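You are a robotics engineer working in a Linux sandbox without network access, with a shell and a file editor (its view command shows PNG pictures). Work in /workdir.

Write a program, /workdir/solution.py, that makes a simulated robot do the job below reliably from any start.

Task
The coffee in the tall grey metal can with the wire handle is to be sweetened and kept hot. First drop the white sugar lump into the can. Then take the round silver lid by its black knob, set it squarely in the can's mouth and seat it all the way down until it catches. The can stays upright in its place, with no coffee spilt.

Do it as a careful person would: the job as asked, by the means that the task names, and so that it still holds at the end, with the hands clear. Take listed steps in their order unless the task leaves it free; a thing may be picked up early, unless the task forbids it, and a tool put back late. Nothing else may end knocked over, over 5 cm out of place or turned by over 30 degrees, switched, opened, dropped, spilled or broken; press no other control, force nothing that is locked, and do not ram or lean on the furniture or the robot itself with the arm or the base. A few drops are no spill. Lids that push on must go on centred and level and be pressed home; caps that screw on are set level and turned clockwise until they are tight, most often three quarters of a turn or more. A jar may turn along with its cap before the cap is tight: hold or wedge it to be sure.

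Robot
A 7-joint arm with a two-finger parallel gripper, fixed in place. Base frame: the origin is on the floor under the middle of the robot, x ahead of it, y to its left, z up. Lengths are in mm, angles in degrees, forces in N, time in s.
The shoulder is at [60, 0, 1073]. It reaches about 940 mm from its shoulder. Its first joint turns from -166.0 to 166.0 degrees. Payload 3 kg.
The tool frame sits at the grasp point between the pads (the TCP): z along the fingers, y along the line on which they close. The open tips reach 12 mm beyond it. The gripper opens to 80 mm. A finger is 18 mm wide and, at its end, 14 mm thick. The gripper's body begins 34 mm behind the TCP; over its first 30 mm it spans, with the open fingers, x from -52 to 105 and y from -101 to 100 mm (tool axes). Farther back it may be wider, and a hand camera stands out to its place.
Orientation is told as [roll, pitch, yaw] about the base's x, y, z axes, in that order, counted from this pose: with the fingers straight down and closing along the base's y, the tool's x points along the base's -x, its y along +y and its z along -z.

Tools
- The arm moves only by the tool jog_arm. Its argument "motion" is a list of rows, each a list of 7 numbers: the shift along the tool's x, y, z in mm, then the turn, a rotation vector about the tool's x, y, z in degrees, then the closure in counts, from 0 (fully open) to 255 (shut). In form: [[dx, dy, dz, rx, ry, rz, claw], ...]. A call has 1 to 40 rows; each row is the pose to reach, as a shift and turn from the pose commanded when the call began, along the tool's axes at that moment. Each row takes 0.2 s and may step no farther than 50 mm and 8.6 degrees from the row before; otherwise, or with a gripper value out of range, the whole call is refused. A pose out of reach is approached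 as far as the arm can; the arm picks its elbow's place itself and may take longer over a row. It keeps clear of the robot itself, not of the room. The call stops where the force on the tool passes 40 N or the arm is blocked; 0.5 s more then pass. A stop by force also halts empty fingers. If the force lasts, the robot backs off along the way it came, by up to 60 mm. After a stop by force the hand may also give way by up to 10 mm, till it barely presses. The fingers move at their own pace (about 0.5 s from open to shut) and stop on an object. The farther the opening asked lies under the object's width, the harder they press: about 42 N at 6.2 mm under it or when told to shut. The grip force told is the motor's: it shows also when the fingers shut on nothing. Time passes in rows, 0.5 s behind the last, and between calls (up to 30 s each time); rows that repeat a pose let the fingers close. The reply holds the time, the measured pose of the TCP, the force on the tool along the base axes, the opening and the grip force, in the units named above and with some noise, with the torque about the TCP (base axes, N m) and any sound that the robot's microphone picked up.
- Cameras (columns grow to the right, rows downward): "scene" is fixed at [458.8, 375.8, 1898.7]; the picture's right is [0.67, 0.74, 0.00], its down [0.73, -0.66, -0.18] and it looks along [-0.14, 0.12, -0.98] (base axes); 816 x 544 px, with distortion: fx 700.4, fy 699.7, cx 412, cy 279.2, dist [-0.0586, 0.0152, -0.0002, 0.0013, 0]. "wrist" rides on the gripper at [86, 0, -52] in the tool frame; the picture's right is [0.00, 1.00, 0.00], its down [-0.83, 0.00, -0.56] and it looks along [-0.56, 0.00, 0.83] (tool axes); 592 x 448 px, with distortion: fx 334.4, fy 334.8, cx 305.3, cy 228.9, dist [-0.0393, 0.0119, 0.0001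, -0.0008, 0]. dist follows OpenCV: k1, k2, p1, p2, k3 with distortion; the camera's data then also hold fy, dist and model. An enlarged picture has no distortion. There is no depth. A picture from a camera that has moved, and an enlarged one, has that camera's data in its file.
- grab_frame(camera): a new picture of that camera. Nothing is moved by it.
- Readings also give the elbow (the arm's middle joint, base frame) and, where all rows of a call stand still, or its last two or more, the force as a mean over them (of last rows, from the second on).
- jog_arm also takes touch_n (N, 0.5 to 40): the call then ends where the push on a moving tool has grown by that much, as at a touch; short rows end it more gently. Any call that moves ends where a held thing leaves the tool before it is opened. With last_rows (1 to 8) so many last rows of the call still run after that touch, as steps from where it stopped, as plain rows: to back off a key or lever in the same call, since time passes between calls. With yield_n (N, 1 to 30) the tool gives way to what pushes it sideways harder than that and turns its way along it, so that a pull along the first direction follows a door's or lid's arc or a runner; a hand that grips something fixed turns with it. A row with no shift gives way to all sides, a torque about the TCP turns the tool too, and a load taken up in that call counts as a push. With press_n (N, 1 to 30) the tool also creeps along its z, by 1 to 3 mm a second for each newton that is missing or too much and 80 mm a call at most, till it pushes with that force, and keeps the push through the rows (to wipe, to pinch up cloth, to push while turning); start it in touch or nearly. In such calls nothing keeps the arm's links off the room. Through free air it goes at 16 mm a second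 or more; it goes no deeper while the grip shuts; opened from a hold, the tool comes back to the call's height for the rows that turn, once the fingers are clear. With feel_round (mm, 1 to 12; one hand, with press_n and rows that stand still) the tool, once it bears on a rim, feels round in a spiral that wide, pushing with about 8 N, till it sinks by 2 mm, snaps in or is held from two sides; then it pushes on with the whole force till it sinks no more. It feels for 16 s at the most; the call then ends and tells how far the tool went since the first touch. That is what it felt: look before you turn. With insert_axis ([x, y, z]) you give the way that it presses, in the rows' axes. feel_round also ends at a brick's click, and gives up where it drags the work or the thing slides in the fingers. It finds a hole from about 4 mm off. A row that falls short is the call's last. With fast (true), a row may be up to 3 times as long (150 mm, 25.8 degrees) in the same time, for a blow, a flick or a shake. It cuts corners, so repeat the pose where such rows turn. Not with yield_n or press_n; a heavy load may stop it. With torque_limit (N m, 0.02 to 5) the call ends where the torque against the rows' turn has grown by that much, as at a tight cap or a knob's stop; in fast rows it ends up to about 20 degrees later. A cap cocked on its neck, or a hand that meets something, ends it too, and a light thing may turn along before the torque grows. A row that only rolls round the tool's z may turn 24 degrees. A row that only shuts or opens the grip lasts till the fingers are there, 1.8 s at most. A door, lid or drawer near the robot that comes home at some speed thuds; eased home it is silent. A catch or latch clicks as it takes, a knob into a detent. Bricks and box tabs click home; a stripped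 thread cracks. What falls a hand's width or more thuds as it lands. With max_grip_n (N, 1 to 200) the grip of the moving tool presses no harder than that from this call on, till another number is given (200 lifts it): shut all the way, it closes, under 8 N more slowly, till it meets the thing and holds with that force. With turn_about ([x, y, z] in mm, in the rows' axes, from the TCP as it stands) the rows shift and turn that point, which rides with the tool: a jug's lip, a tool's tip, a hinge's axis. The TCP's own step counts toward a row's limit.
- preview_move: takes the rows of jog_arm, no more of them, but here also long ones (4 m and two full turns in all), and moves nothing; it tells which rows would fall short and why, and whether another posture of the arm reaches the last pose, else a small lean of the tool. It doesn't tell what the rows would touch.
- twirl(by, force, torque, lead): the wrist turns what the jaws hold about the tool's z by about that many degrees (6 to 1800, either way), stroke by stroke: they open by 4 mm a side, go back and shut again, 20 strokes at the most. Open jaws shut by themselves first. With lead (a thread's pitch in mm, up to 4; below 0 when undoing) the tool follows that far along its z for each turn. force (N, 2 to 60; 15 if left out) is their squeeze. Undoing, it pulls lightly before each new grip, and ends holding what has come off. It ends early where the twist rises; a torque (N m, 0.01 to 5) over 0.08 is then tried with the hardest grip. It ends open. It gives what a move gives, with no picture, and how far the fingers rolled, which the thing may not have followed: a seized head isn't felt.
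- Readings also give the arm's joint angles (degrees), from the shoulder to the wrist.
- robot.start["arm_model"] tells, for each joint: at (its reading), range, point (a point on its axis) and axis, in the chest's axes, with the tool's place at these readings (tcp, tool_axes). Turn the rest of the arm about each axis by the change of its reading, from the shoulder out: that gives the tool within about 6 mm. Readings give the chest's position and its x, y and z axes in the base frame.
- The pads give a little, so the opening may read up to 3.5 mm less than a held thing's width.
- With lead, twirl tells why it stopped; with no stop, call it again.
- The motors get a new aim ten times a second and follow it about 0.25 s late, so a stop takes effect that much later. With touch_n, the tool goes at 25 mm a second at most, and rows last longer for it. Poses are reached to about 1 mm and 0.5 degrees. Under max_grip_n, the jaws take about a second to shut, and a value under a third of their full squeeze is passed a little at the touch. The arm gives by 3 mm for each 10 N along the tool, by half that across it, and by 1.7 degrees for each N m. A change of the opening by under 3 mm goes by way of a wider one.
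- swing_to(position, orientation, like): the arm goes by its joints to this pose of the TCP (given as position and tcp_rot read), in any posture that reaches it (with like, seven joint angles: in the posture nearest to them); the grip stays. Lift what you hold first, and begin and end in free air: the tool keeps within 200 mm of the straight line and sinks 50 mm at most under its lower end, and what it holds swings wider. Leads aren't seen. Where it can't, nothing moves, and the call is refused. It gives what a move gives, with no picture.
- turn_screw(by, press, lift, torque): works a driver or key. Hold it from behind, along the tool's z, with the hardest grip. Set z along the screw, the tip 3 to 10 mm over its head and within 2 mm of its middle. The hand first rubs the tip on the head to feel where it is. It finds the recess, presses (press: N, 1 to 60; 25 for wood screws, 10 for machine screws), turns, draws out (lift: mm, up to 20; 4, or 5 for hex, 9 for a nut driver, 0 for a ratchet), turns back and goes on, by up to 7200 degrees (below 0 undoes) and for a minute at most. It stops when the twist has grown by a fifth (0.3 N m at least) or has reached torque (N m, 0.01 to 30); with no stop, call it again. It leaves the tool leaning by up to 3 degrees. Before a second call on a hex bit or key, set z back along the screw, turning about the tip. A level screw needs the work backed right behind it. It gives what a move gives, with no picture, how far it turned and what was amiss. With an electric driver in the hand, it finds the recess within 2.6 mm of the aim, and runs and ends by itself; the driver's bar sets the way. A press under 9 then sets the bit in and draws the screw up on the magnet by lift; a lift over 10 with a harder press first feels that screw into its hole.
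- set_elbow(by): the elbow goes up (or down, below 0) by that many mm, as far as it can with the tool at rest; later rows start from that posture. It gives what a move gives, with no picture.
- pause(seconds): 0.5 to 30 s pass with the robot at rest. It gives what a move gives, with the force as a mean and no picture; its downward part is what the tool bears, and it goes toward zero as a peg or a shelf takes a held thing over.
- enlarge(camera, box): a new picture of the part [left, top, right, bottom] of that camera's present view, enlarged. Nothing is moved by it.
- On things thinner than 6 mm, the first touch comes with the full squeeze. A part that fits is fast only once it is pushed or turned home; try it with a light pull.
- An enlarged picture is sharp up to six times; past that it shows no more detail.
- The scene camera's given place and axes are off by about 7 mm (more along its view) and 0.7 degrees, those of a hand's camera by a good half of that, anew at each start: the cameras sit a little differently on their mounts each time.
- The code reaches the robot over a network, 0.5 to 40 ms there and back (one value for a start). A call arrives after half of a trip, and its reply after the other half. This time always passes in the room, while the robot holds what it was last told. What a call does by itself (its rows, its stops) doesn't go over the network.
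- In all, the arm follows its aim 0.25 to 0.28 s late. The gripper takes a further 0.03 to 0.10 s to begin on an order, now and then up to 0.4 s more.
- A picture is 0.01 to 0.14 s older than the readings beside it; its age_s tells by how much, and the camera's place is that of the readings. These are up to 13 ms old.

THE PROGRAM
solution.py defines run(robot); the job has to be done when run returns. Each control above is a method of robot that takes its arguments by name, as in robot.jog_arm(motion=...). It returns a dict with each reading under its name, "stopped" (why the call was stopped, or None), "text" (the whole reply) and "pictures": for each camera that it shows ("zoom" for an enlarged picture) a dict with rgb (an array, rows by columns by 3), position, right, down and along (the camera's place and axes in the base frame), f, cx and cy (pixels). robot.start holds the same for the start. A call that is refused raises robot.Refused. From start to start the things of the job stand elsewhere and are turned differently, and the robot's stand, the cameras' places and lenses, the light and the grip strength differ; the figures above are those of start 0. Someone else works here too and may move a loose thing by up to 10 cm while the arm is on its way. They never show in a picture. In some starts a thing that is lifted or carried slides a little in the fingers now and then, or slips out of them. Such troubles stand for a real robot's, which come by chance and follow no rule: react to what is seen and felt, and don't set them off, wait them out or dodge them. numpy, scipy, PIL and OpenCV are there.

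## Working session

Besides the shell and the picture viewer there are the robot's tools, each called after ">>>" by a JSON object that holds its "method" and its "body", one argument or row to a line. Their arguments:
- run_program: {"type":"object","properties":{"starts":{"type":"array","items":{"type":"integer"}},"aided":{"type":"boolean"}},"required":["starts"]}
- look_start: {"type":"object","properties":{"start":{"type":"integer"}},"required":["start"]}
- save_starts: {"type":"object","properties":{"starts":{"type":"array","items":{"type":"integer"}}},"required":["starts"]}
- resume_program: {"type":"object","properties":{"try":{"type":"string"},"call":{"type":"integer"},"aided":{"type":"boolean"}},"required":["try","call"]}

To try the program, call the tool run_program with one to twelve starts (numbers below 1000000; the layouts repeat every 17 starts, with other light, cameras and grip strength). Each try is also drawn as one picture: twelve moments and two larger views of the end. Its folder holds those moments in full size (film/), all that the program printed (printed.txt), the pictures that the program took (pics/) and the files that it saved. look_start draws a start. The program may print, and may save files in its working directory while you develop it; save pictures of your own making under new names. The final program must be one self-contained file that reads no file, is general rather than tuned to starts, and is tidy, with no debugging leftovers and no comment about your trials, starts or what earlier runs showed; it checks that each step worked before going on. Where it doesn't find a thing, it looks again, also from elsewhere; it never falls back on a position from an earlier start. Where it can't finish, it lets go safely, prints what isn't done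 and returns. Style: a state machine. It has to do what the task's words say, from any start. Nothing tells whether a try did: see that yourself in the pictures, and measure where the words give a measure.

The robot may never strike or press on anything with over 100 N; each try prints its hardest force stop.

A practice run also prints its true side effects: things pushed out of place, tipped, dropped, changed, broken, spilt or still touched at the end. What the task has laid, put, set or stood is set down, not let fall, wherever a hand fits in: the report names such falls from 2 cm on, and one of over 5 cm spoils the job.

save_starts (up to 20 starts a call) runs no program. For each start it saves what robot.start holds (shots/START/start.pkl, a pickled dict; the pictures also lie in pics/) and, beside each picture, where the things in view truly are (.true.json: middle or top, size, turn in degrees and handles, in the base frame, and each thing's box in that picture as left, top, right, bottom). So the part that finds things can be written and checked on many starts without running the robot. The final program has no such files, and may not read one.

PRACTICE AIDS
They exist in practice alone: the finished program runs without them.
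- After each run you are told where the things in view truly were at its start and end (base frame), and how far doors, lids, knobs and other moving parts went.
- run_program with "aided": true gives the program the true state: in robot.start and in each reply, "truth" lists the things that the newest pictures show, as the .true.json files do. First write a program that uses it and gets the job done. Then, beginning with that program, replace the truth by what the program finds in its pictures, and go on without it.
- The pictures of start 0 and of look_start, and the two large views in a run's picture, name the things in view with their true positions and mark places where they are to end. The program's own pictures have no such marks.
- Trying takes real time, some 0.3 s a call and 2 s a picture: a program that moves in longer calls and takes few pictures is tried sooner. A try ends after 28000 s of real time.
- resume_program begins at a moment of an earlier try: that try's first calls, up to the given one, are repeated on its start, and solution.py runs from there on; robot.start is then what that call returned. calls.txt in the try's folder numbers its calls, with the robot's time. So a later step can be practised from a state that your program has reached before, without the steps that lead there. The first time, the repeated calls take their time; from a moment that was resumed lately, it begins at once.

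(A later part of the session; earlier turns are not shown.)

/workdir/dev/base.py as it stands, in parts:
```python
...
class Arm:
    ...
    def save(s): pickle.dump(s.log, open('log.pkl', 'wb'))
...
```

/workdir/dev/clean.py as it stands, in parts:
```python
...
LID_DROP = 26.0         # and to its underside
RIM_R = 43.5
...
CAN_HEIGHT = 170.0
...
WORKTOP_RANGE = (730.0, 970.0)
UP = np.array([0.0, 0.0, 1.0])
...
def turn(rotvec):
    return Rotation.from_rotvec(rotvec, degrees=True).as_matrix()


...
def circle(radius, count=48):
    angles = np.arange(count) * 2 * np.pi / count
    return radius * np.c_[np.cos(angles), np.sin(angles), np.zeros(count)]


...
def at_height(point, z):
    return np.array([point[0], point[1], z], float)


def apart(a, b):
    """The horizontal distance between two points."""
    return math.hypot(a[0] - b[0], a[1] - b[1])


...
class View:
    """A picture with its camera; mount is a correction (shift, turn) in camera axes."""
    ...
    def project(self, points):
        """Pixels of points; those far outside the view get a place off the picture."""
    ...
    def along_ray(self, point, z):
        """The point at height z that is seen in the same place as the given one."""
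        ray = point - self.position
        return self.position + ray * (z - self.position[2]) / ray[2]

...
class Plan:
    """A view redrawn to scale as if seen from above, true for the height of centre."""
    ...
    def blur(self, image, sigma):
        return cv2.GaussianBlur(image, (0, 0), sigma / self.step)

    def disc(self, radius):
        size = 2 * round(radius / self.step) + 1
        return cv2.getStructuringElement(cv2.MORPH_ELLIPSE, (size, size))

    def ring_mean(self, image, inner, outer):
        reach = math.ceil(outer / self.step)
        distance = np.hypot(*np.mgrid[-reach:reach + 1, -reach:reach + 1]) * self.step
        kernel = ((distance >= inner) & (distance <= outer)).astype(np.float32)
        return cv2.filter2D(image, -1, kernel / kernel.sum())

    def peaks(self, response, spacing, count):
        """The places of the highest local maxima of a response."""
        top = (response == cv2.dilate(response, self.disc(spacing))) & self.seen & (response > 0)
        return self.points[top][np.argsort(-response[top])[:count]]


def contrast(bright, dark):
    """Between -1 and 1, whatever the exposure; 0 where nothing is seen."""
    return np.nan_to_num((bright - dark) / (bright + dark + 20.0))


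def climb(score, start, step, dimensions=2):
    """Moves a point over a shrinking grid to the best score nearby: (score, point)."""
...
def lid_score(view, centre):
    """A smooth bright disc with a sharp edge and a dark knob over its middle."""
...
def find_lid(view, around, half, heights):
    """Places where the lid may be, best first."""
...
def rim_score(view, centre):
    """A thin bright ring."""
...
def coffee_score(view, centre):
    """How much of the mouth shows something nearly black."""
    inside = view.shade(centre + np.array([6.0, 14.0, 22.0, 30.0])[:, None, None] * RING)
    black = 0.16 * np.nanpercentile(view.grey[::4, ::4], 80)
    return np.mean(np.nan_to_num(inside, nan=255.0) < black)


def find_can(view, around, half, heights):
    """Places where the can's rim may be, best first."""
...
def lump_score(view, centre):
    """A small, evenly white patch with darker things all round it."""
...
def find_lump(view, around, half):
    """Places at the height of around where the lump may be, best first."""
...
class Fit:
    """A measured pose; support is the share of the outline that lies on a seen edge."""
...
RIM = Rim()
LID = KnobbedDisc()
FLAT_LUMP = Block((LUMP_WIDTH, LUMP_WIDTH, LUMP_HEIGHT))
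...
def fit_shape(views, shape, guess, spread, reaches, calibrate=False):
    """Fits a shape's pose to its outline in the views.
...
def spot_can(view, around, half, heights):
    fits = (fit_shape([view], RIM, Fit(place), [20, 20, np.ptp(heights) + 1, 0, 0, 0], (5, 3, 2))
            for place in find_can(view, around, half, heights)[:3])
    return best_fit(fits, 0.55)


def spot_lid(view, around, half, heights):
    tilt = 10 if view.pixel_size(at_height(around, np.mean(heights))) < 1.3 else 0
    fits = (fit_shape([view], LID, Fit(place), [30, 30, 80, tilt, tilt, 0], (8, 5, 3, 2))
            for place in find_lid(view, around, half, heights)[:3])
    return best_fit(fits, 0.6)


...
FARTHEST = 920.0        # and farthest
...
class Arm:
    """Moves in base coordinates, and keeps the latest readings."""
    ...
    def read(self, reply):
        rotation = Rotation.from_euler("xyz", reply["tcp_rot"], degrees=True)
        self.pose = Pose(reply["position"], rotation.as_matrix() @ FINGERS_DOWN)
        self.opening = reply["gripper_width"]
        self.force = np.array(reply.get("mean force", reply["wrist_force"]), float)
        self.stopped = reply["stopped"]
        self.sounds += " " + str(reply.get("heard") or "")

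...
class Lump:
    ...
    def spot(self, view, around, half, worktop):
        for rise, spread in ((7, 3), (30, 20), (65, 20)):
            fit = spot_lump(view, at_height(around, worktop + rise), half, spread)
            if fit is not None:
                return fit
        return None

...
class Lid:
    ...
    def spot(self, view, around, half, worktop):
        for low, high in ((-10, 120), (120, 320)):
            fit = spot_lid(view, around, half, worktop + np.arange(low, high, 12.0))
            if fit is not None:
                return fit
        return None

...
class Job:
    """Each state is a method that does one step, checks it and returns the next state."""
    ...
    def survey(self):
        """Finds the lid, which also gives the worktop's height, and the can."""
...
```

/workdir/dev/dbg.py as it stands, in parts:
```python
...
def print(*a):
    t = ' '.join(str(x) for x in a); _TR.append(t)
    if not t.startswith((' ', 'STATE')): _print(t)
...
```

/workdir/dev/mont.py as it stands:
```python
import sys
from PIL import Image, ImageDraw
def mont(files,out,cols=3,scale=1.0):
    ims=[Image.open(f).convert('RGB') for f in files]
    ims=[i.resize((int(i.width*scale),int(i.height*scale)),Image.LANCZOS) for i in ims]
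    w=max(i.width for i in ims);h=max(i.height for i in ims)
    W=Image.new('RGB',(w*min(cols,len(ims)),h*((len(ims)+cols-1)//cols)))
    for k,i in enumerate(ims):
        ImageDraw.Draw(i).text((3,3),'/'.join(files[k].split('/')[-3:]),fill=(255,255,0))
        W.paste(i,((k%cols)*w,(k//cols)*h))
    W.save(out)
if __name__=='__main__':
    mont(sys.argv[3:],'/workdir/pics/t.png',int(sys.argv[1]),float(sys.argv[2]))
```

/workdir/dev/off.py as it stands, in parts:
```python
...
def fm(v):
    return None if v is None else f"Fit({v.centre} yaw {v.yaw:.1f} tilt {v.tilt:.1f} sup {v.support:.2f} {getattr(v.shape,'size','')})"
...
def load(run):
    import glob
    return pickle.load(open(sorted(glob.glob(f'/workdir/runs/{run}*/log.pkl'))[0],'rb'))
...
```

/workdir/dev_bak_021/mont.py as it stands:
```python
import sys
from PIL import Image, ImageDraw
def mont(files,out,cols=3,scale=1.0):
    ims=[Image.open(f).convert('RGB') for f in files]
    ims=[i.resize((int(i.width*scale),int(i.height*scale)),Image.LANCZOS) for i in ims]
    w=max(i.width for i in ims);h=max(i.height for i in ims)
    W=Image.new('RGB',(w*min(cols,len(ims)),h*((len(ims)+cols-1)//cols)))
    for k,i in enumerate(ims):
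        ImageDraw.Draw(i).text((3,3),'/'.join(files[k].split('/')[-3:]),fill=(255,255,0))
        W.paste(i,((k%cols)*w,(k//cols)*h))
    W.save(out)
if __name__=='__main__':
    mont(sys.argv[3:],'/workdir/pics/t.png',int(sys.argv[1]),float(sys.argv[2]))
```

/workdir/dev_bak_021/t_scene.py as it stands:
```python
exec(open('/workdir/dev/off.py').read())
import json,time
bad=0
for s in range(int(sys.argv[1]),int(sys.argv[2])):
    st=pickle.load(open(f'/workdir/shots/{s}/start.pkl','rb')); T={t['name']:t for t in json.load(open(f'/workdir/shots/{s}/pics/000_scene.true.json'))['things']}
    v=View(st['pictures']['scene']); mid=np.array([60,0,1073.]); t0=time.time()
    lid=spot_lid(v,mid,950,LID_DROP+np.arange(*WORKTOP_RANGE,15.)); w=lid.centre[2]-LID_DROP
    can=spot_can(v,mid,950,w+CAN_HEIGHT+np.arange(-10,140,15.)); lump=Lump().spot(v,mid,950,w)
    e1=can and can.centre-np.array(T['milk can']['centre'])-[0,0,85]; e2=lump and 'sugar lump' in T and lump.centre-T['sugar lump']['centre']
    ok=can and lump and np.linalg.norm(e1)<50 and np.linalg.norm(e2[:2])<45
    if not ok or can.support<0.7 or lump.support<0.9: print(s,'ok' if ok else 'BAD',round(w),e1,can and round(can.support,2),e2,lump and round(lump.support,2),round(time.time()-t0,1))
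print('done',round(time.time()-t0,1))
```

```bash
cd /workdir; cmp solution.py dev/final_026.py && echo "solution.py is the clean, tested file"; grep "^  #[1-6] " runs/030_start654321/trace.txt | cut -c1-900; python3 - <<'PY'
import pickle,sys
sys.path.insert(0,'/workdir/dev')
log=pickle.load(open('/workdir/runs/030_start654321/log.pkl','rb'))
for i in (0,1,4,6):
    r=log[i][2]; print(i,r['position'],r['tcp_rot'],r['joint angles'],r['elbow'],r['stopped'])
print(log[4][1]['motion'])
print(log[0][2]['arm_model']['range'])
from mont import mont
d='/workdir/runs/029_start654321/pics/'
mont([d+'000_scene.png',d+'003_scene.png'],'/workdir/pics/s654321.png',2,1.0)
PY
```

```text
solution.py is the clean, tested file
  #1 jog_arm 15  t=5.7 p=[-31.6, 390.3, 1327.3] r=[-0.1, -0.1, 103.3] F=[-0.05, -0.29, 0.23] w=80.2 g=0.0
  #2 grab_frame {'camera': 'scene'} [('lump', 331.0, 734.0, 857.0, 175.0, 0), ('can', 488.0, 477.0, 997.0, -135.0, 0)]
  #3 grab_frame {'camera': 'wrist'} [('lump', 331.0, 734.0, 857.0, 175.0, 0), ('can', 488.0, 477.0, 997.0, -135.0, 0)]
  #4 jog_arm 8  t=9.3 p=[-31.6, 390.3, 1327.3] r=[-0.1, -0.1, 103.3] F=[0.9, 0.0, 0.6] w=80.2 g=0.1 out of reach, approached as far as the arm can: row 1 (row 1: the arm would meet the robot's body; short by 34.0 mm and 5.0 degrees)
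  #5 grab_frame {'camera': 'scene'} [('lump', 331.0, 734.0, 857.0, 175.0, 0), ('can', 488.0, 477.0, 997.0, -135.0, 0)]
  #6 jog_arm 18  t=16.2 p=[465.4, 435.0, 1170.5] r=[0.0, 0.2, 47.0] F=[0.56, 0.42, 0.12] w=80.2 g=0.0
0 [72.5, 423.7, 1327.8] [0.0, 0.0, 0.0] [61.7, -22.0, 19.7, 101.9, 7.3, 98.8, 81.2] [13.1, -28.2, 1393.5] None
1 [-31.6, 390.3, 1327.3] [-0.1, -0.1, 103.3] [158.0, -33.3, -35.5, 104.7, -19.3, 102.6, 19.5] [187.2, 0.7, 1376.2] None
4 [-31.6, 390.3, 1327.3] [-0.1, -0.1, 103.3] [158.0, -33.3, -35.5, 104.7, -19.3, 102.6, 19.5] [187.2, 0.7, 1376.2] None
6 [465.4, 435.0, 1170.5] [0.0, 0.2, 47.0] [111.8, 16.7, -73.5, 95.9, 16.3, 79.9, -11.0] [89.1, 135.8, 1369.1] None
[[8.931639747704066, 33.3333333333333, 0.08333333333325754, 0.0, 0.0, -4.999999999999991, 0], [17.863279495408133, 66.6666666666666, 0.16666666666674246, 0.0, 0.0, -9.999999999999986, 0], [26.794919243112197, 99.99999999999991, 0.25, 0.0, 0.0, -14.999999999999982, 0], [35.726558990816265, 133.3333333333332, 0.33333333333325754, 0.0, 0.0, -19.99999999999997, 0], [44.65819873852033, 166.66666666666652, 0.41666666666674246, 0.0, 0.0, -24.999999999999964, 0], [53.589838486224394, 199.99999999999983, 0.5, 0.0, 0.0, -29.999999999999964, 0], [53.589838486224394, 199.99999999999983, 0.5, 0.0, 0.0, -29.999999999999964, 0], [53.589838486224394, 199.99999999999983, 0.5, 0.0, 0.0, -29.999999999999964, 0]]
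[[-164.0, 164.0], [-99.0, 99.0], [-164.0, 164.0], [6.0, 174.0], [-164.0, 164.0], [-33.0, 179.0], [-209.0, 119.0]]
```

View /workdir/pics/s654321.png

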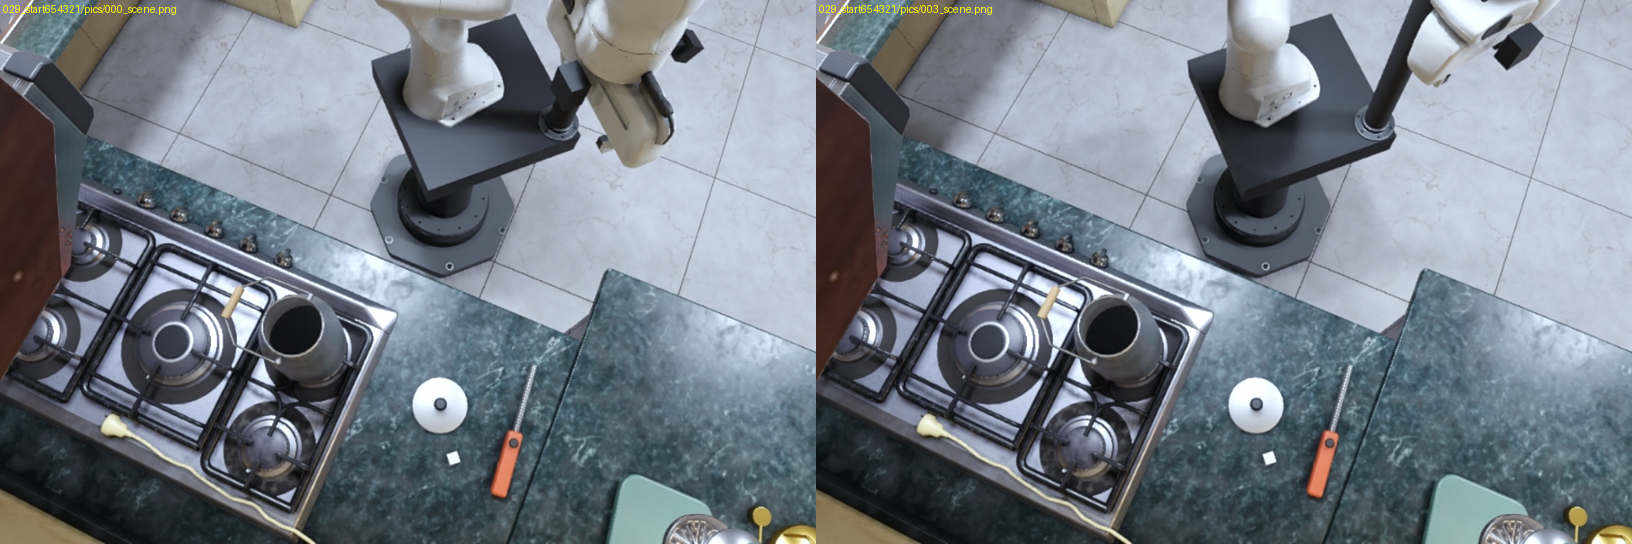

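```bash
cd /workdir && cat dev/t_scene.py dev/off.py; cat > dev/t5.py <<'PY'
import pickle,numpy as np
exec(open('/workdir/dev/clean.py').read())
np.set_printoptions(suppress=True,precision=2,linewidth=160)
log=pickle.load(open('/workdir/runs/030_start654321/log.pkl','rb'))
st=log[0][2]; v=View(st['pictures']['scene'])
sh=np.array([60,0,1073.]); hs=LID_DROP+np.arange(*WORKTOP_RANGE,15.0)
print('cam',v.position)
true=np.array([311.3,645.6,877])
print('proj',v.project(true))
c=find_lid(v,sh,FARTHEST,hs); print(c)
for p in c:
    f=fit_shape([v],LID,Fit(p),[30,30,80,0,0,0],(8,5,3,2)); print(p,lid_score(v,p),f.centre,f.support)
plan=Plan(v,at_height(sh,np.mean(hs)),FARTHEST,2.0)
knobs=contrast(plan.ring_mean(plan.grey,15,30),plan.ring_mean(plan.grey,0,7))
pk=plan.peaks(knobs,12,200)
for i,p in enumerate(pk):
    if apart(p,true)<50:
        print(i,p,v.project(p)); print([round(float(lid_score(v,v.along_ray(p,z+2)-2*UP)),2) for z in hs])
print(v.grey[396:413,432:449].astype(int))
PY
python3 dev/t5.py
```

```text
exec(open('/workdir/dev/off.py').read())
import json,time
class R:
    Refused=KeyError
    def __init__(s,st): s.start=st
for s in range(int(sys.argv[1]),int(sys.argv[2])):
    st=pickle.load(open(f'/workdir/shots/{s}/start.pkl','rb')); T={t['name']:t for t in json.load(open(f'/workdir/shots/{s}/pics/000_scene.true.json'))['things']}
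    t0=time.time(); j=Job(R(st)); 
    try: j.survey()
    except AttributeError as e: print(s,'needs another look',e); continue
    e1=j.can-np.array(T['milk can']['centre'])-[0,0,85]; l=j.places.get(j.lump)
    e2=None if l is None or 'sugar lump' not in T else l-T['sugar lump']['centre']
    if np.linalg.norm(e1)>50 or e2 is None or np.linalg.norm(e2[:2])>45: print(s,'BAD',e1,l,e2,'sugar lump' in T)
print('done',round(time.time()-t0,1))
import pickle,sys
exec(open('/workdir/dev/clean.py').read())
np.set_printoptions(suppress=True, precision=2, linewidth=200)
def fm(v):
    return None if v is None else f"Fit({v.centre} yaw {v.yaw:.1f} tilt {v.tilt:.1f} sup {v.support:.2f} {getattr(v.shape,'size','')})"
class Fake:
    def __init__(s,log): s.start=log[0][2]; s.log=log; s.n=0
    def grab_frame(s,camera): return s.log[s.n][2]
def load(run):
    import glob
    return pickle.load(open(sorted(glob.glob(f'/workdir/runs/{run}*/log.pkl'))[0],'rb'))
def view_at(log,n,mount):
    r=Fake(log); arm=Arm(r); arm.mount=np.array(mount,float)
    for k in range(1,n):
        if 'position' in log[k][2]: arm.read(log[k][2])
    r.n=n
    return arm.look(log[n][1]['camera']),arm
import glob,re,os
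def mount_of(run):
    d=sorted(glob.glob(f'/workdir/runs/{run}*'))[0]
    t=open(d+'/trace.txt').read() if os.path.exists(d+'/trace.txt') else open(d+'/printed.txt').read()
    return eval(re.findall(r'mount (\[[^\]]*\])',t)[-1])
def truth(rep,name):
    t=[t for t in rep.get('truth',[]) if t['name']==name]
    return t[0] if t else None
cam [ 398.3  694.8 1927.2]
proj [449.44 419.59]
[array([-539.29,   43.75,  756.  ]), array([246.44, 349.22, 966.  ])]
[-539.29   43.75  756.  ] 0.44096625 [-534.66   46.61  759.41] 0.21875
[246.44 349.22 966.  ] 0.2725396 [240.09 336.26 923.72] 0.21875
49 [316.  620.  868.5] [440.83 406.79]
[0.43, 0.45, 0.46, 0.45, 0.42, 0.36, 0.33, 0.33, 0.33, 0.32, 0.29, 0.27, 0.25, 0.22, 0.19, 0.17]
125 [286.  660.  868.5] [466.22 422.39]
[0.08, 0.08, 0.07, 0.08, 0.08, 0.08, 0.07, 0.07, 0.07, 0.07, 0.07, 0.07, 0.07, 0.07, 0.06, 0.05]
174 [356.  652.  868.5] [426.07 433.49]
[0.02, 0.01, 0.0, 0.01, 0.01, 0.01, 0.01, 0.01, 0.01, 0.01, 0.01, 0.01, 0.01, 0.01, 0.01, 0.0]
180 [316.  670.  868.5] [452.13 434.7 ]
[0.02, 0.01, 0.02, 0.02, 0.02, 0.02, 0.02, 0.02, 0.02, 0.02, 0.02, 0.01, 0.01, 0.01, 0.0, 0.0]
[[255 254 254 255 254 254 254 254 253 254 254 253 253 253 252 250 251]
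 [254 255 254 254 254 247 225 206 199 218 226 235 252 252 252 251 250]
 [254 254 254 249 206 171 125 108 105 113 118 147 212 248 252 250 249]
 [254 254 250 190 117  94  90 100 103  98  87  85 134 203 245 250 248]
 [254 254 219 128  78  95 117 126 127 123 116  94  82 134 219 248 247]
 [253 249 164  82  82 118 127 127 125 125 123 115  90  94 183 246 247]
 [253 235 135  69  91 123 125 123 122 122 121 120 104  73 127 231 245]
 [251 215 118  66  96 122 122 119 121 119 119 118 107  70 105 220 243]
 [247 195 101  62  96 120 120 119 118 117 117 116 103  66 107 224 241]
 [246 198 101  55  79 115 118 117 118 116 117 114  95  58 106 225 237]
 [246 227 136  58  59  96 113 117 117 117 114 104  73  49 115 221 233]
 [242 236 185  88  44  61  91 109 113 114 102  77  52  73 153 224 229]
 [236 232 203 120  57  41  49  62  68  68  55  45  58 117 185 220 223]
 [231 224 212 183 116  64  43  39  40  39  42  61 104 163 199 213 217]
 [227 219 207 197 167 120  90  75  67  64  92 119 154 184 200 208 212]
 [221 216 204 195 184 166 146 134 125 123 147 165 177 188 199 206 210]
 [220 213 205 197 188 176 168 161 157 155 164 172 179 188 198 205 210]]
```

>>> {"method": "save_starts", "body": {
  "starts": [654321,3000,3001,3002,3003,3004,3005,3006,3007,3008,3009,3010,3011,3012,3013,3014,3015,3016,3017,3018]
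}}

```text
shots/654321: start.pkl, pics/000_scene.true.json, pics/000_wrist.true.json
shots/3000: start.pkl, pics/000_scene.true.json, pics/000_wrist.true.json
shots/3001: start.pkl, pics/000_scene.true.json, pics/000_wrist.true.json
shots/3002: start.pkl, pics/000_scene.true.json, pics/000_wrist.true.json
shots/3003: start.pkl, pics/000_scene.true.json, pics/000_wrist.true.json
shots/3004: start.pkl, pics/000_scene.true.json, pics/000_wrist.true.json
shots/3005: start.pkl, pics/000_scene.true.json, pics/000_wrist.true.json
shots/3006: start.pkl, pics/000_scene.true.json, pics/000_wrist.true.json
shots/3007: start.pkl, pics/000_scene.true.json, pics/000_wrist.true.json
shots/3008: start.pkl, pics/000_scene.true.json, pics/000_wrist.true.json
shots/3009: start.pkl, pics/000_scene.true.json, pics/000_wrist.true.json
shots/3010: start.pkl, pics/000_scene.true.json, pics/000_wrist.true.json
shots/3011: start.pkl, pics/000_scene.true.json, pics/000_wrist.true.json
shots/3012: start.pkl, pics/000_scene.true.json, pics/000_wrist.true.json
shots/3013: start.pkl, pics/000_scene.true.json, pics/000_wrist.true.json
shots/3014: start.pkl, pics/000_scene.true.json, pics/000_wrist.true.json
shots/3015: start.pkl, pics/000_scene.true.json, pics/000_wrist.true.json
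shots/3016: start.pkl, pics/000_scene.true.json, pics/000_wrist.true.json
shots/3017: start.pkl, pics/000_scene.true.json, pics/000_wrist.true.json
shots/3018: start.pkl, pics/000_scene.true.json, pics/000_wrist.true.json
```

>>> {"method": "save_starts", "body": {
  "starts": [3019,3020,3021,3022,3023,3024,3025,3026,3027,3028,3029,3030,3031,3032,3033,3034,3035,3036,3037,3038]
}}

```text
shots/3019: start.pkl, pics/000_scene.true.json, pics/000_wrist.true.json
shots/3020: start.pkl, pics/000_scene.true.json, pics/000_wrist.true.json
shots/3021: start.pkl, pics/000_scene.true.json, pics/000_wrist.true.json
shots/3022: start.pkl, pics/000_scene.true.json, pics/000_wrist.true.json
shots/3023: start.pkl, pics/000_scene.true.json, pics/000_wrist.true.json
shots/3024: start.pkl, pics/000_scene.true.json, pics/000_wrist.true.json
shots/3025: start.pkl, pics/000_scene.true.json, pics/000_wrist.true.json
shots/3026: start.pkl, pics/000_scene.true.json, pics/000_wrist.true.json
shots/3027: start.pkl, pics/000_scene.true.json, pics/000_wrist.true.json
shots/3028: start.pkl, pics/000_scene.true.json, pics/000_wrist.true.json
shots/3029: start.pkl, pics/000_scene.true.json, pics/000_wrist.true.json
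shots/3030: start.pkl, pics/000_scene.true.json, pics/000_wrist.true.json
shots/3031: start.pkl, pics/000_scene.true.json, pics/000_wrist.true.json
shots/3032: start.pkl, pics/000_scene.true.json, pics/000_wrist.true.json
shots/3033: start.pkl, pics/000_scene.true.json, pics/000_wrist.true.json
shots/3034: start.pkl, pics/000_scene.true.json, pics/000_wrist.true.json
shots/3035: start.pkl, pics/000_scene.true.json, pics/000_wrist.true.json
shots/3036: start.pkl, pics/000_scene.true.json, pics/000_wrist.true.json
shots/3037: start.pkl, pics/000_scene.true.json, pics/000_wrist.true.json
shots/3038: start.pkl, pics/000_scene.true.json, pics/000_wrist.true.json
```

>>> {"method": "save_starts", "body": {
  "starts": [3039,3040,3041,3042,3043,3044,3045,3046,3047,3048,3049,3050,3051,3052,3053,3054,3055,3056,3057,3058]
}}

```text
shots/3039: start.pkl, pics/000_scene.true.json, pics/000_wrist.true.json
shots/3040: start.pkl, pics/000_scene.true.json, pics/000_wrist.true.json
shots/3041: start.pkl, pics/000_scene.true.json, pics/000_wrist.true.json
shots/3042: start.pkl, pics/000_scene.true.json, pics/000_wrist.true.json
shots/3043: start.pkl, pics/000_scene.true.json, pics/000_wrist.true.json
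shots/3044: start.pkl, pics/000_scene.true.json, pics/000_wrist.true.json
shots/3045: start.pkl, pics/000_scene.true.json, pics/000_wrist.true.json
shots/3046: start.pkl, pics/000_scene.true.json, pics/000_wrist.true.json
shots/3047: start.pkl, pics/000_scene.true.json, pics/000_wrist.true.json
shots/3048: start.pkl, pics/000_scene.true.json, pics/000_wrist.true.json
shots/3049: start.pkl, pics/000_scene.true.json, pics/000_wrist.true.json
shots/3050: start.pkl, pics/000_scene.true.json, pics/000_wrist.true.json
shots/3051: start.pkl, pics/000_scene.true.json, pics/000_wrist.true.json
shots/3052: start.pkl, pics/000_scene.true.json, pics/000_wrist.true.json
shots/3053: start.pkl, pics/000_scene.true.json, pics/000_wrist.true.json
shots/3054: start.pkl, pics/000_scene.true.json, pics/000_wrist.true.json
shots/3055: start.pkl, pics/000_scene.true.json, pics/000_wrist.true.json
shots/3056: start.pkl, pics/000_scene.true.json, pics/000_wrist.true.json
shots/3057: start.pkl, pics/000_scene.true.json, pics/000_wrist.true.json
shots/3058: start.pkl, pics/000_scene.true.json, pics/000_wrist.true.json
```

>>> {"method": "save_starts", "body": {
  "starts": [3059,3060,3061,3062,3063,3064,3065,3066,3067,3068,3069,3070,3071,3072,3073,3074,3075,3076,3077,3078]
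}}

```text
shots/3059: start.pkl, pics/000_scene.true.json, pics/000_wrist.true.json
shots/3060: start.pkl, pics/000_scene.true.json, pics/000_wrist.true.json
shots/3061: start.pkl, pics/000_scene.true.json, pics/000_wrist.true.json
shots/3062: start.pkl, pics/000_scene.true.json, pics/000_wrist.true.json
shots/3063: start.pkl, pics/000_scene.true.json, pics/000_wrist.true.json
shots/3064: start.pkl, pics/000_scene.true.json, pics/000_wrist.true.json
shots/3065: start.pkl, pics/000_scene.true.json, pics/000_wrist.true.json
shots/3066: start.pkl, pics/000_scene.true.json, pics/000_wrist.true.json
shots/3067: start.pkl, pics/000_scene.true.json, pics/000_wrist.true.json
shots/3068: start.pkl, pics/000_scene.true.json, pics/000_wrist.true.json
shots/3069: start.pkl, pics/000_scene.true.json, pics/000_wrist.true.json
shots/3070: start.pkl, pics/000_scene.true.json, pics/000_wrist.true.json
shots/3071: start.pkl, pics/000_scene.true.json, pics/000_wrist.true.json
shots/3072: start.pkl, pics/000_scene.true.json, pics/000_wrist.true.json
shots/3073: start.pkl, pics/000_scene.true.json, pics/000_wrist.true.json
shots/3074: start.pkl, pics/000_scene.true.json, pics/000_wrist.true.json
shots/3075: start.pkl, pics/000_scene.true.json, pics/000_wrist.true.json
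shots/3076: start.pkl, pics/000_scene.true.json, pics/000_wrist.true.json
shots/3077: start.pkl, pics/000_scene.true.json, pics/000_wrist.true.json
shots/3078: start.pkl, pics/000_scene.true.json, pics/000_wrist.true.json
```

>>> {"method": "save_starts", "body": {
  "starts": [3079,3080,3081,3082,3083,3084,3085,3086,3087,3088,3089,3090,3091,3092,3093,3094,3095,3096,3097,3098]
}}

```text
shots/3079: start.pkl, pics/000_scene.true.json, pics/000_wrist.true.json
shots/3080: start.pkl, pics/000_scene.true.json, pics/000_wrist.true.json
shots/3081: start.pkl, pics/000_scene.true.json, pics/000_wrist.true.json
shots/3082: start.pkl, pics/000_scene.true.json, pics/000_wrist.true.json
shots/3083: start.pkl, pics/000_scene.true.json, pics/000_wrist.true.json
shots/3084: start.pkl, pics/000_scene.true.json, pics/000_wrist.true.json
shots/3085: start.pkl, pics/000_scene.true.json, pics/000_wrist.true.json
shots/3086: start.pkl, pics/000_scene.true.json, pics/000_wrist.true.json
shots/3087: start.pkl, pics/000_scene.true.json, pics/000_wrist.true.json
shots/3088: start.pkl, pics/000_scene.true.json, pics/000_wrist.true.json
shots/3089: start.pkl, pics/000_scene.true.json, pics/000_wrist.true.json
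shots/3090: start.pkl, pics/000_scene.true.json, pics/000_wrist.true.json
shots/3091: start.pkl, pics/000_scene.true.json, pics/000_wrist.true.json
shots/3092: start.pkl, pics/000_scene.true.json, pics/000_wrist.true.json
shots/3093: start.pkl, pics/000_scene.true.json, pics/000_wrist.true.json
shots/3094: start.pkl, pics/000_scene.true.json, pics/000_wrist.true.json
shots/3095: start.pkl, pics/000_scene.true.json, pics/000_wrist.true.json
shots/3096: start.pkl, pics/000_scene.true.json, pics/000_wrist.true.json
shots/3097: start.pkl, pics/000_scene.true.json, pics/000_wrist.true.json
shots/3098: start.pkl, pics/000_scene.true.json, pics/000_wrist.true.json
```

```bash
cd /workdir; cmp solution.py dev/final_026.py && echo clean; ls shots | wc -l; cat shots/654321/pics/000_scene.true.json | head -c 900; echo; cat runs/029_start654321/pics/000_scene.json | head -c 600
```

```text
clean
157
{"time_s": 0.0, "things": [{"name": "sugar lump", "centre": [331.0, 734.0, 857.0], "size": [18.0, 18.0, 14.0], "yaw": 175.0, "tilt": 0, "foot_top_z": [850.0, 864.0], "box": [446, 451, 460, 465]}, {"name": "milk can", "centre": [488.0, 477.0, 997.0], "size": [124.0, 123.0, 170.0], "yaw": -135.0, "tilt": 0, "foot_top_z": [912.0, 1082.0], "box": [258, 292, 347, 383]}]}
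{"position": [398.3, 694.8, 1927.2], "right": [-0.9299, 0.3679, 0.0], "down": [0.3515, 0.8883, -0.2955], "along": [-0.1087, -0.2748, -0.9553], "f": 612.9, "cx": 412.0, "cy": 279.2, "fy": 612.3, "dist": [-0.0586, 0.0152, -0.0002, 0.0013, 0], "model": "radial", "age_s": 0.054}
```

```bash
cd /workdir && cat > dev/t6.py <<'PY'
exec(open('/workdir/dev/off.py').read())
import json
from multiprocessing import Pool
sh=np.array([60,0,1073.]); hs=LID_DROP+np.arange(*WORKTOP_RANGE,15.0)
def one(s):
    st=pickle.load(open(f'/workdir/shots/{s}/start.pkl','rb')); T={t['name']:t for t in json.load(open(f'/workdir/shots/{s}/pics/000_scene.true.json'))['things']}
    v=View(st['pictures']['scene']); arm=Arm(type('R',(),{'start':st}))
    lid=spot_lid(v,arm.shoulder,FARTHEST,hs)
    out=dict(s=s,lid=None if lid is None else (lid.centre,lid.support,lid_score(v,lid.centre)),T=T)
    w=850 if lid is None else lid.centre[2]-LID_DROP
    can=spot_can(v,arm.shoulder,FARTHEST,w+CAN_HEIGHT+np.arange(-10,140,15.0))
    out['can']=None if can is None else (can.centre,can.support,rim_score(v,can.centre))
    out['lump']=None
    if lid is not None and can is not None:
        j=Job(type('R',(),{'start':st})); j.can=can.centre; j.worktop=w; j.places[j.lid]=lid.centre
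        l=j.spot(v,arm.shoulder,FARTHEST)
        out['lump']=None if l is None else (l.centre,l.support,lump_score(v,l.centre))
    return out
if __name__=='__main__':
    S=sorted(int(d) for d in os.listdir('/workdir/shots'))
    cv2.setNumThreads(1)
    with Pool(2) as p: R=p.map(one,S)
    pickle.dump(R,open('/workdir/dev/survey.pkl','wb'))
    med={k:np.median([r['lid'][0] for r in R if r['s']%17==k and r['lid']],0) for k in range(17)}
    for r in R:
        bad=[]
        if not r['lid'] or apart(r['lid'][0],med[r['s']%17])>50: bad.append(('lid',r['lid']))
        for n,tn in (('can','milk can'),('lump','sugar lump')):
            if tn not in r['T']: bad.append((n,'not in view',r[n]))
            elif not r[n] or apart(r[n][0],r['T'][tn]['centre'])>50: bad.append((n,r[n]))
        if bad: print(r['s'],bad)
    for n in ('lid','can','lump'):
        a=np.array([r[n][1:] for r in R if r[n]]); print(n,len(a),'support',np.sort(a[:,0])[:8],'score',np.sort(a[:,1])[:8])
    print('lid z',np.percentile([r['lid'][0][2] for r in R if r['lid']],[0,2,50,98,100]))
PY
time OMP_NUM_THREADS=1 OPENBLAS_NUM_THREADS=1 python3 dev/t6.py
```

```text
3032 [('can', (array([ 670.93,  626.49, 1032.86]), np.float64(0.8444444444444444), np.float32(0.66850114)))]
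3039 [('lid', None), ('lump', None)]
3071 [('lump', None)]
654321 [('lid', None), ('lump', None)]
lid 155 support [1. 1. 1. 1. 1. 1. 1. 1.] score [0.77 0.84 0.84 0.86 0.86 0.87 0.87 0.88]
can 157 support [0.69 0.71 0.75 0.76 0.76 0.79 0.8  0.8 ] score [0.65 0.66 0.66 0.67 0.67 0.71 0.73 0.75]
lump 154 support [0.88 0.88 0.89 0.89 0.89 0.91 0.91 0.91] score [0.21 0.27 0.32 0.33 0.33 0.34 0.35 0.36]
lid z [842.41 856.73 874.67 891.93 900.22]
real	3m43.651s
user	6m47.065s
sys	0m19.240s
```

```bash
cd /workdir && cat > dev/t7.py <<'PY'
exec(open('/workdir/dev/off.py').read())
import json
from PIL import Image
sh=np.array([60,0,1073.])
R={r['s']:r for r in pickle.load(open('/workdir/dev/survey.pkl','rb'))}
ims=[]
for s in (3032,3039,3071):
    st=pickle.load(open(f'/workdir/shots/{s}/start.pkl','rb')); v=View(st['pictures']['scene']); r=R[s]
    im=np.ascontiguousarray(st['pictures']['scene']['rgb']).copy()
    print(s,{k:r[k] for k in ('lid','can','lump')},{k:t['centre'] for k,t in r['T'].items() if k in('milk can','sugar lump')})
    if r['can']:
        for p in v.project(r['can'][0]+circle(RIM_R+6,24)): cv2.circle(im,tuple(map(int,p)),1,(255,0,255),-1)
    ims.append(im)
    if s==3032:
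        hs=r['lid'][0][2]-LID_DROP+CAN_HEIGHT+np.arange(-10,140,15.0)
        for p in find_can(v,sh,FARTHEST,hs)[:5]:
            f=fit_shape([v],RIM,Fit(p),[20,20,np.ptp(hs)+1,0,0,0],(5,3,2)); print(p,rim_score(v,p),coffee_score(v,p),fm(f))
W=np.zeros((544*2,816*2,3),np.uint8)
for i,im in enumerate(ims): W[(i//2)*544:(i//2+1)*544,(i%2)*816:(i%2+1)*816]=im
Image.fromarray(W).save('/workdir/pics/miss.png')
PY
python3 dev/t7.py
```

```text
3032 {'lid': (array([391.76, 643.43, 874.91]), np.float64(1.0), np.float32(0.9432879)), 'can': (array([ 670.93,  626.49, 1032.86]), np.float64(0.8444444444444444), np.float32(0.66850114)), 'lump': (array([406.89, 734.45, 855.78]), np.float64(1.0), np.float32(0.5065521))} {'sugar lump': [405.0, 735.0, 857.0], 'milk can': [559.0, 477.0, 997.0]}
[ 558.51  476.88 1083.91] 0.7640601 0.6927083333333334 Fit([ 559.35  476.81 1081.96] yaw 0.0 tilt 0.0 sup 0.79 )
[ 672.07  625.56 1023.91] 0.6262292 0.015625 Fit([ 670.92  626.51 1033.04] yaw 0.0 tilt 0.0 sup 0.84 )
3039 {'lid': None, 'can': (array([ 470.66,  520.85, 1067.19]), np.float64(0.7604166666666666), np.float32(0.6745525)), 'lump': None} {'sugar lump': [217.0, 730.0, 857.0], 'milk can': [453.0, 512.0, 997.0]}
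3071 {'lid': (array([354.48, 612.51, 866.18]), np.float64(1.0), np.float32(0.77051497)), 'can': (array([ 524.61,  444.97, 1074.46]), np.float64(0.7083333333333334), np.float32(0.6488437)), 'lump': None} {'sugar lump': [347.0, 480.0, 857.0], 'milk can': [523.0, 441.0, 997.0]}
```

View /workdir/pics/miss.png

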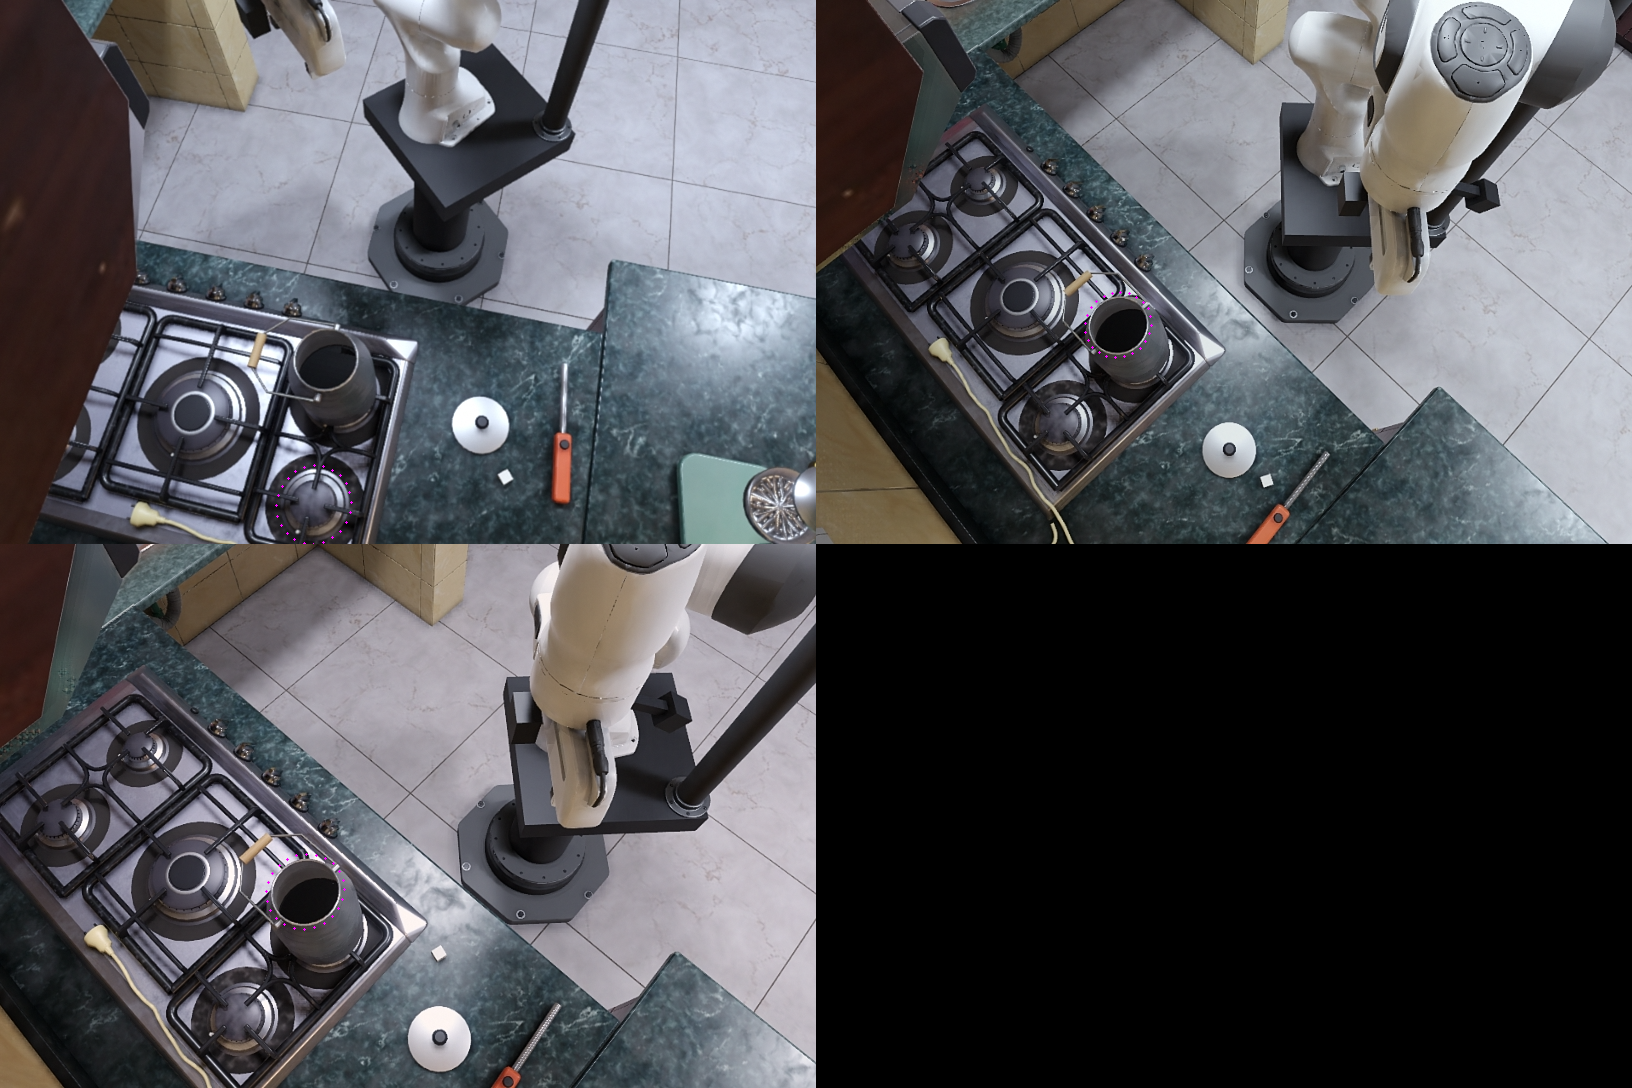

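```bash
cd /workdir && cat > dev/t8.py <<'PY'
exec(open('/workdir/dev/off.py').read())
import json
from multiprocessing import Pool
sh=np.array([60,0,1073.]); hs=LID_DROP+np.arange(*WORKTOP_RANGE,15.0)
R={r['s']:r for r in pickle.load(open('/workdir/dev/survey.pkl','rb'))}
med={k:np.median([r['lid'][0] for r in R.values() if r['s']%17==k and r['lid']],0) for k in range(17)}
def one(s):
    st=pickle.load(open(f'/workdir/shots/{s}/start.pkl','rb')); v=View(st['pictures']['scene']); r=R[s]
    out={'s':s,'can':[],'rank':[]}
    h=850+CAN_HEIGHT+np.arange(-10,140,15.0)
    for p in find_can(v,sh,FARTHEST,h)[:5]:
        f=fit_shape([v],RIM,Fit(p),[20,20,np.ptp(h)+1,0,0,0],(5,3,2))
        out['can'].append((apart(f.centre,r['T']['milk can']['centre'])<50,f.support,coffee_score(v,f.centre)))
    plan=Plan(v,at_height(sh,np.mean(hs)),FARTHEST,2.0); g=plan.grey
    true=r['lid'][0] if r['lid'] else med[s%17]
    ring=plan.ring_mean(g,15,30); sd=np.sqrt(np.maximum(plan.ring_mean(g*g,15,30)-ring**2,0))
    for resp in (contrast(ring,plan.ring_mean(g,0,7)),contrast(ring-sd,plan.ring_mean(g,0,9)),contrast(np.maximum(ring-1.5*sd,0),plan.ring_mean(g,0,9))):
        pk=plan.peaks(resp,12,200); i=[i for i,p in enumerate(pk) if apart(v.along_ray(p,true[2]),true)<(12 if r['lid'] else 32)]
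        out['rank'].append(i[0] if i else 999)
    return out
if __name__=='__main__':
    cv2.setNumThreads(1)
    with Pool(2) as p: O=p.map(one,sorted(R))
    t=np.array([c[1:] for o in O for c in o['can'] if c[0]]); f=np.array([c[1:] for o in O for c in o['can'] if not c[0]])
    print('true coffee',np.sort(t[:,1])[:12]); print('false',len(f),f[f[:,0]>0.5])
    rk=np.array([o['rank'] for o in O]); print(np.sort(rk,0)[-10:].T)
PY
time OMP_NUM_THREADS=1 OPENBLAS_NUM_THREADS=1 python3 dev/t8.py
cat > dev/t9.py <<'PY'
exec(open('/workdir/dev/off.py').read())
st=pickle.load(open('/workdir/shots/3071/start.pkl','rb')); v=View(st['pictures']['scene'])
sh=np.array([60,0,1073.]); true=np.array([347,480,857.])
c=find_lump(v,at_height(sh,847),FARTHEST); print([(p,round(float(lump_score(v,p)),2)) for p in c])
plan=Plan(v,at_height(sh,847),FARTHEST,1.5)
white = plan.blur(plan.rgb.min(2), 1.0); core = plan.blur(cv2.erode(white, plan.disc(4.5)), 1.5)
blobs = (core - plan.ring_mean(white, 18, 26)).astype(np.float32)
for i,p in enumerate(plan.peaks(blobs,12,100)):
    if apart(p,true)<25:
        sc,q=climb(lambda p: lump_score(v, p), p, 2.0); print(i,p,sc,[fm(fit_shape([v],FLAT_LUMP,Fit(q,turn(y*UP)),[8,8,3,0,0,40],(7,4,2,1.5))) for y in (0,30,60)])
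print(v.grey[398:421:2,426:451:2].astype(int))
PY
python3 dev/t9.py
```

```text
true coffee [0.35 0.39 0.41 0.48 0.51 0.52 0.53 0.53 0.53 0.54 0.54 0.58]
false 12 [[0.78 0.  ]
 [0.56 0.01]
 [0.68 0.  ]
 [0.76 0.02]
 [0.6  0.01]
 [0.56 0.01]]
[[ 25  25  26  28  28  30  35  36  49  51]
 [  1   1   1   1   1   2   2   2   2 999]
 [  0   0   0   0   0   1   1   1   1 999]]
[(array([652., 661., 847.]), 0.5), (array([175. ,  55.5, 847. ]), 0.39), (array([625. , 447.5, 847. ]), 0.32), (array([727. , 141.5, 847. ]), 0.31), (array([903.5, 436.5, 847. ]), 0.22), (array([347.5, 482.5, 847. ]), 0.18), (array([743.5, 567. , 847. ]), 0.18), (array([591., 313., 847.]), 0.16), (array([681., 222., 847.]), 0.15), (array([665. , 484.5, 847. ]), 0.13), (array([ 24. , 172.5, 847. ]), 0.12), (array([416., 455., 847.]), 0.11), (array([643.5, 267.5, 847. ]), 0.1)]
15 [347.5 482.5 847. ] 0.17800625 ['Fit([348.38 482.82 846.54] yaw 35.8 tilt 0.0 sup 0.94 [18. 18. 14.])', 'Fit([348.44 482.82 846.55] yaw 36.1 tilt 0.0 sup 0.91 [18. 18. 14.])', 'Fit([348.34 482.85 846.56] yaw 24.1 tilt 0.0 sup 1.00 [18. 18. 14.])']
[[155 157 164 162 161 160 159 162 162 165 168 174 164]
 [161 163 156 153 154 164 163 165 166 168 168 169 164]
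 [158 157 160 159 158 151 194 248 156 173 168 163 164]
 [160 157 159 157 169 239 238 235 230 164 162 161 159]
 [161 161 159 217 238 236 235 235 237 185 158 159 157]
 [155 151 152 199 236 235 235 237 236 240 158 159 161]
 [155 152 151  74 240 234 235 237 236 240 182 154 154]
 [152 150 136 110 161 238 234 236 240 163 131 143 149]
 [148 143 133 114  66 236 240 203 115  84 132 133 151]
 [141 143 145 132 116  51 160  81  78 105 125 131 147]
 [138 144 151 139 121 105  97  89 104 122 129 137 155]
 [144 151 152 143 128 124 115 113 126 133 142 141 145]]
real	2m32.480s
user	4m37.354s
sys	0m15.821s
```

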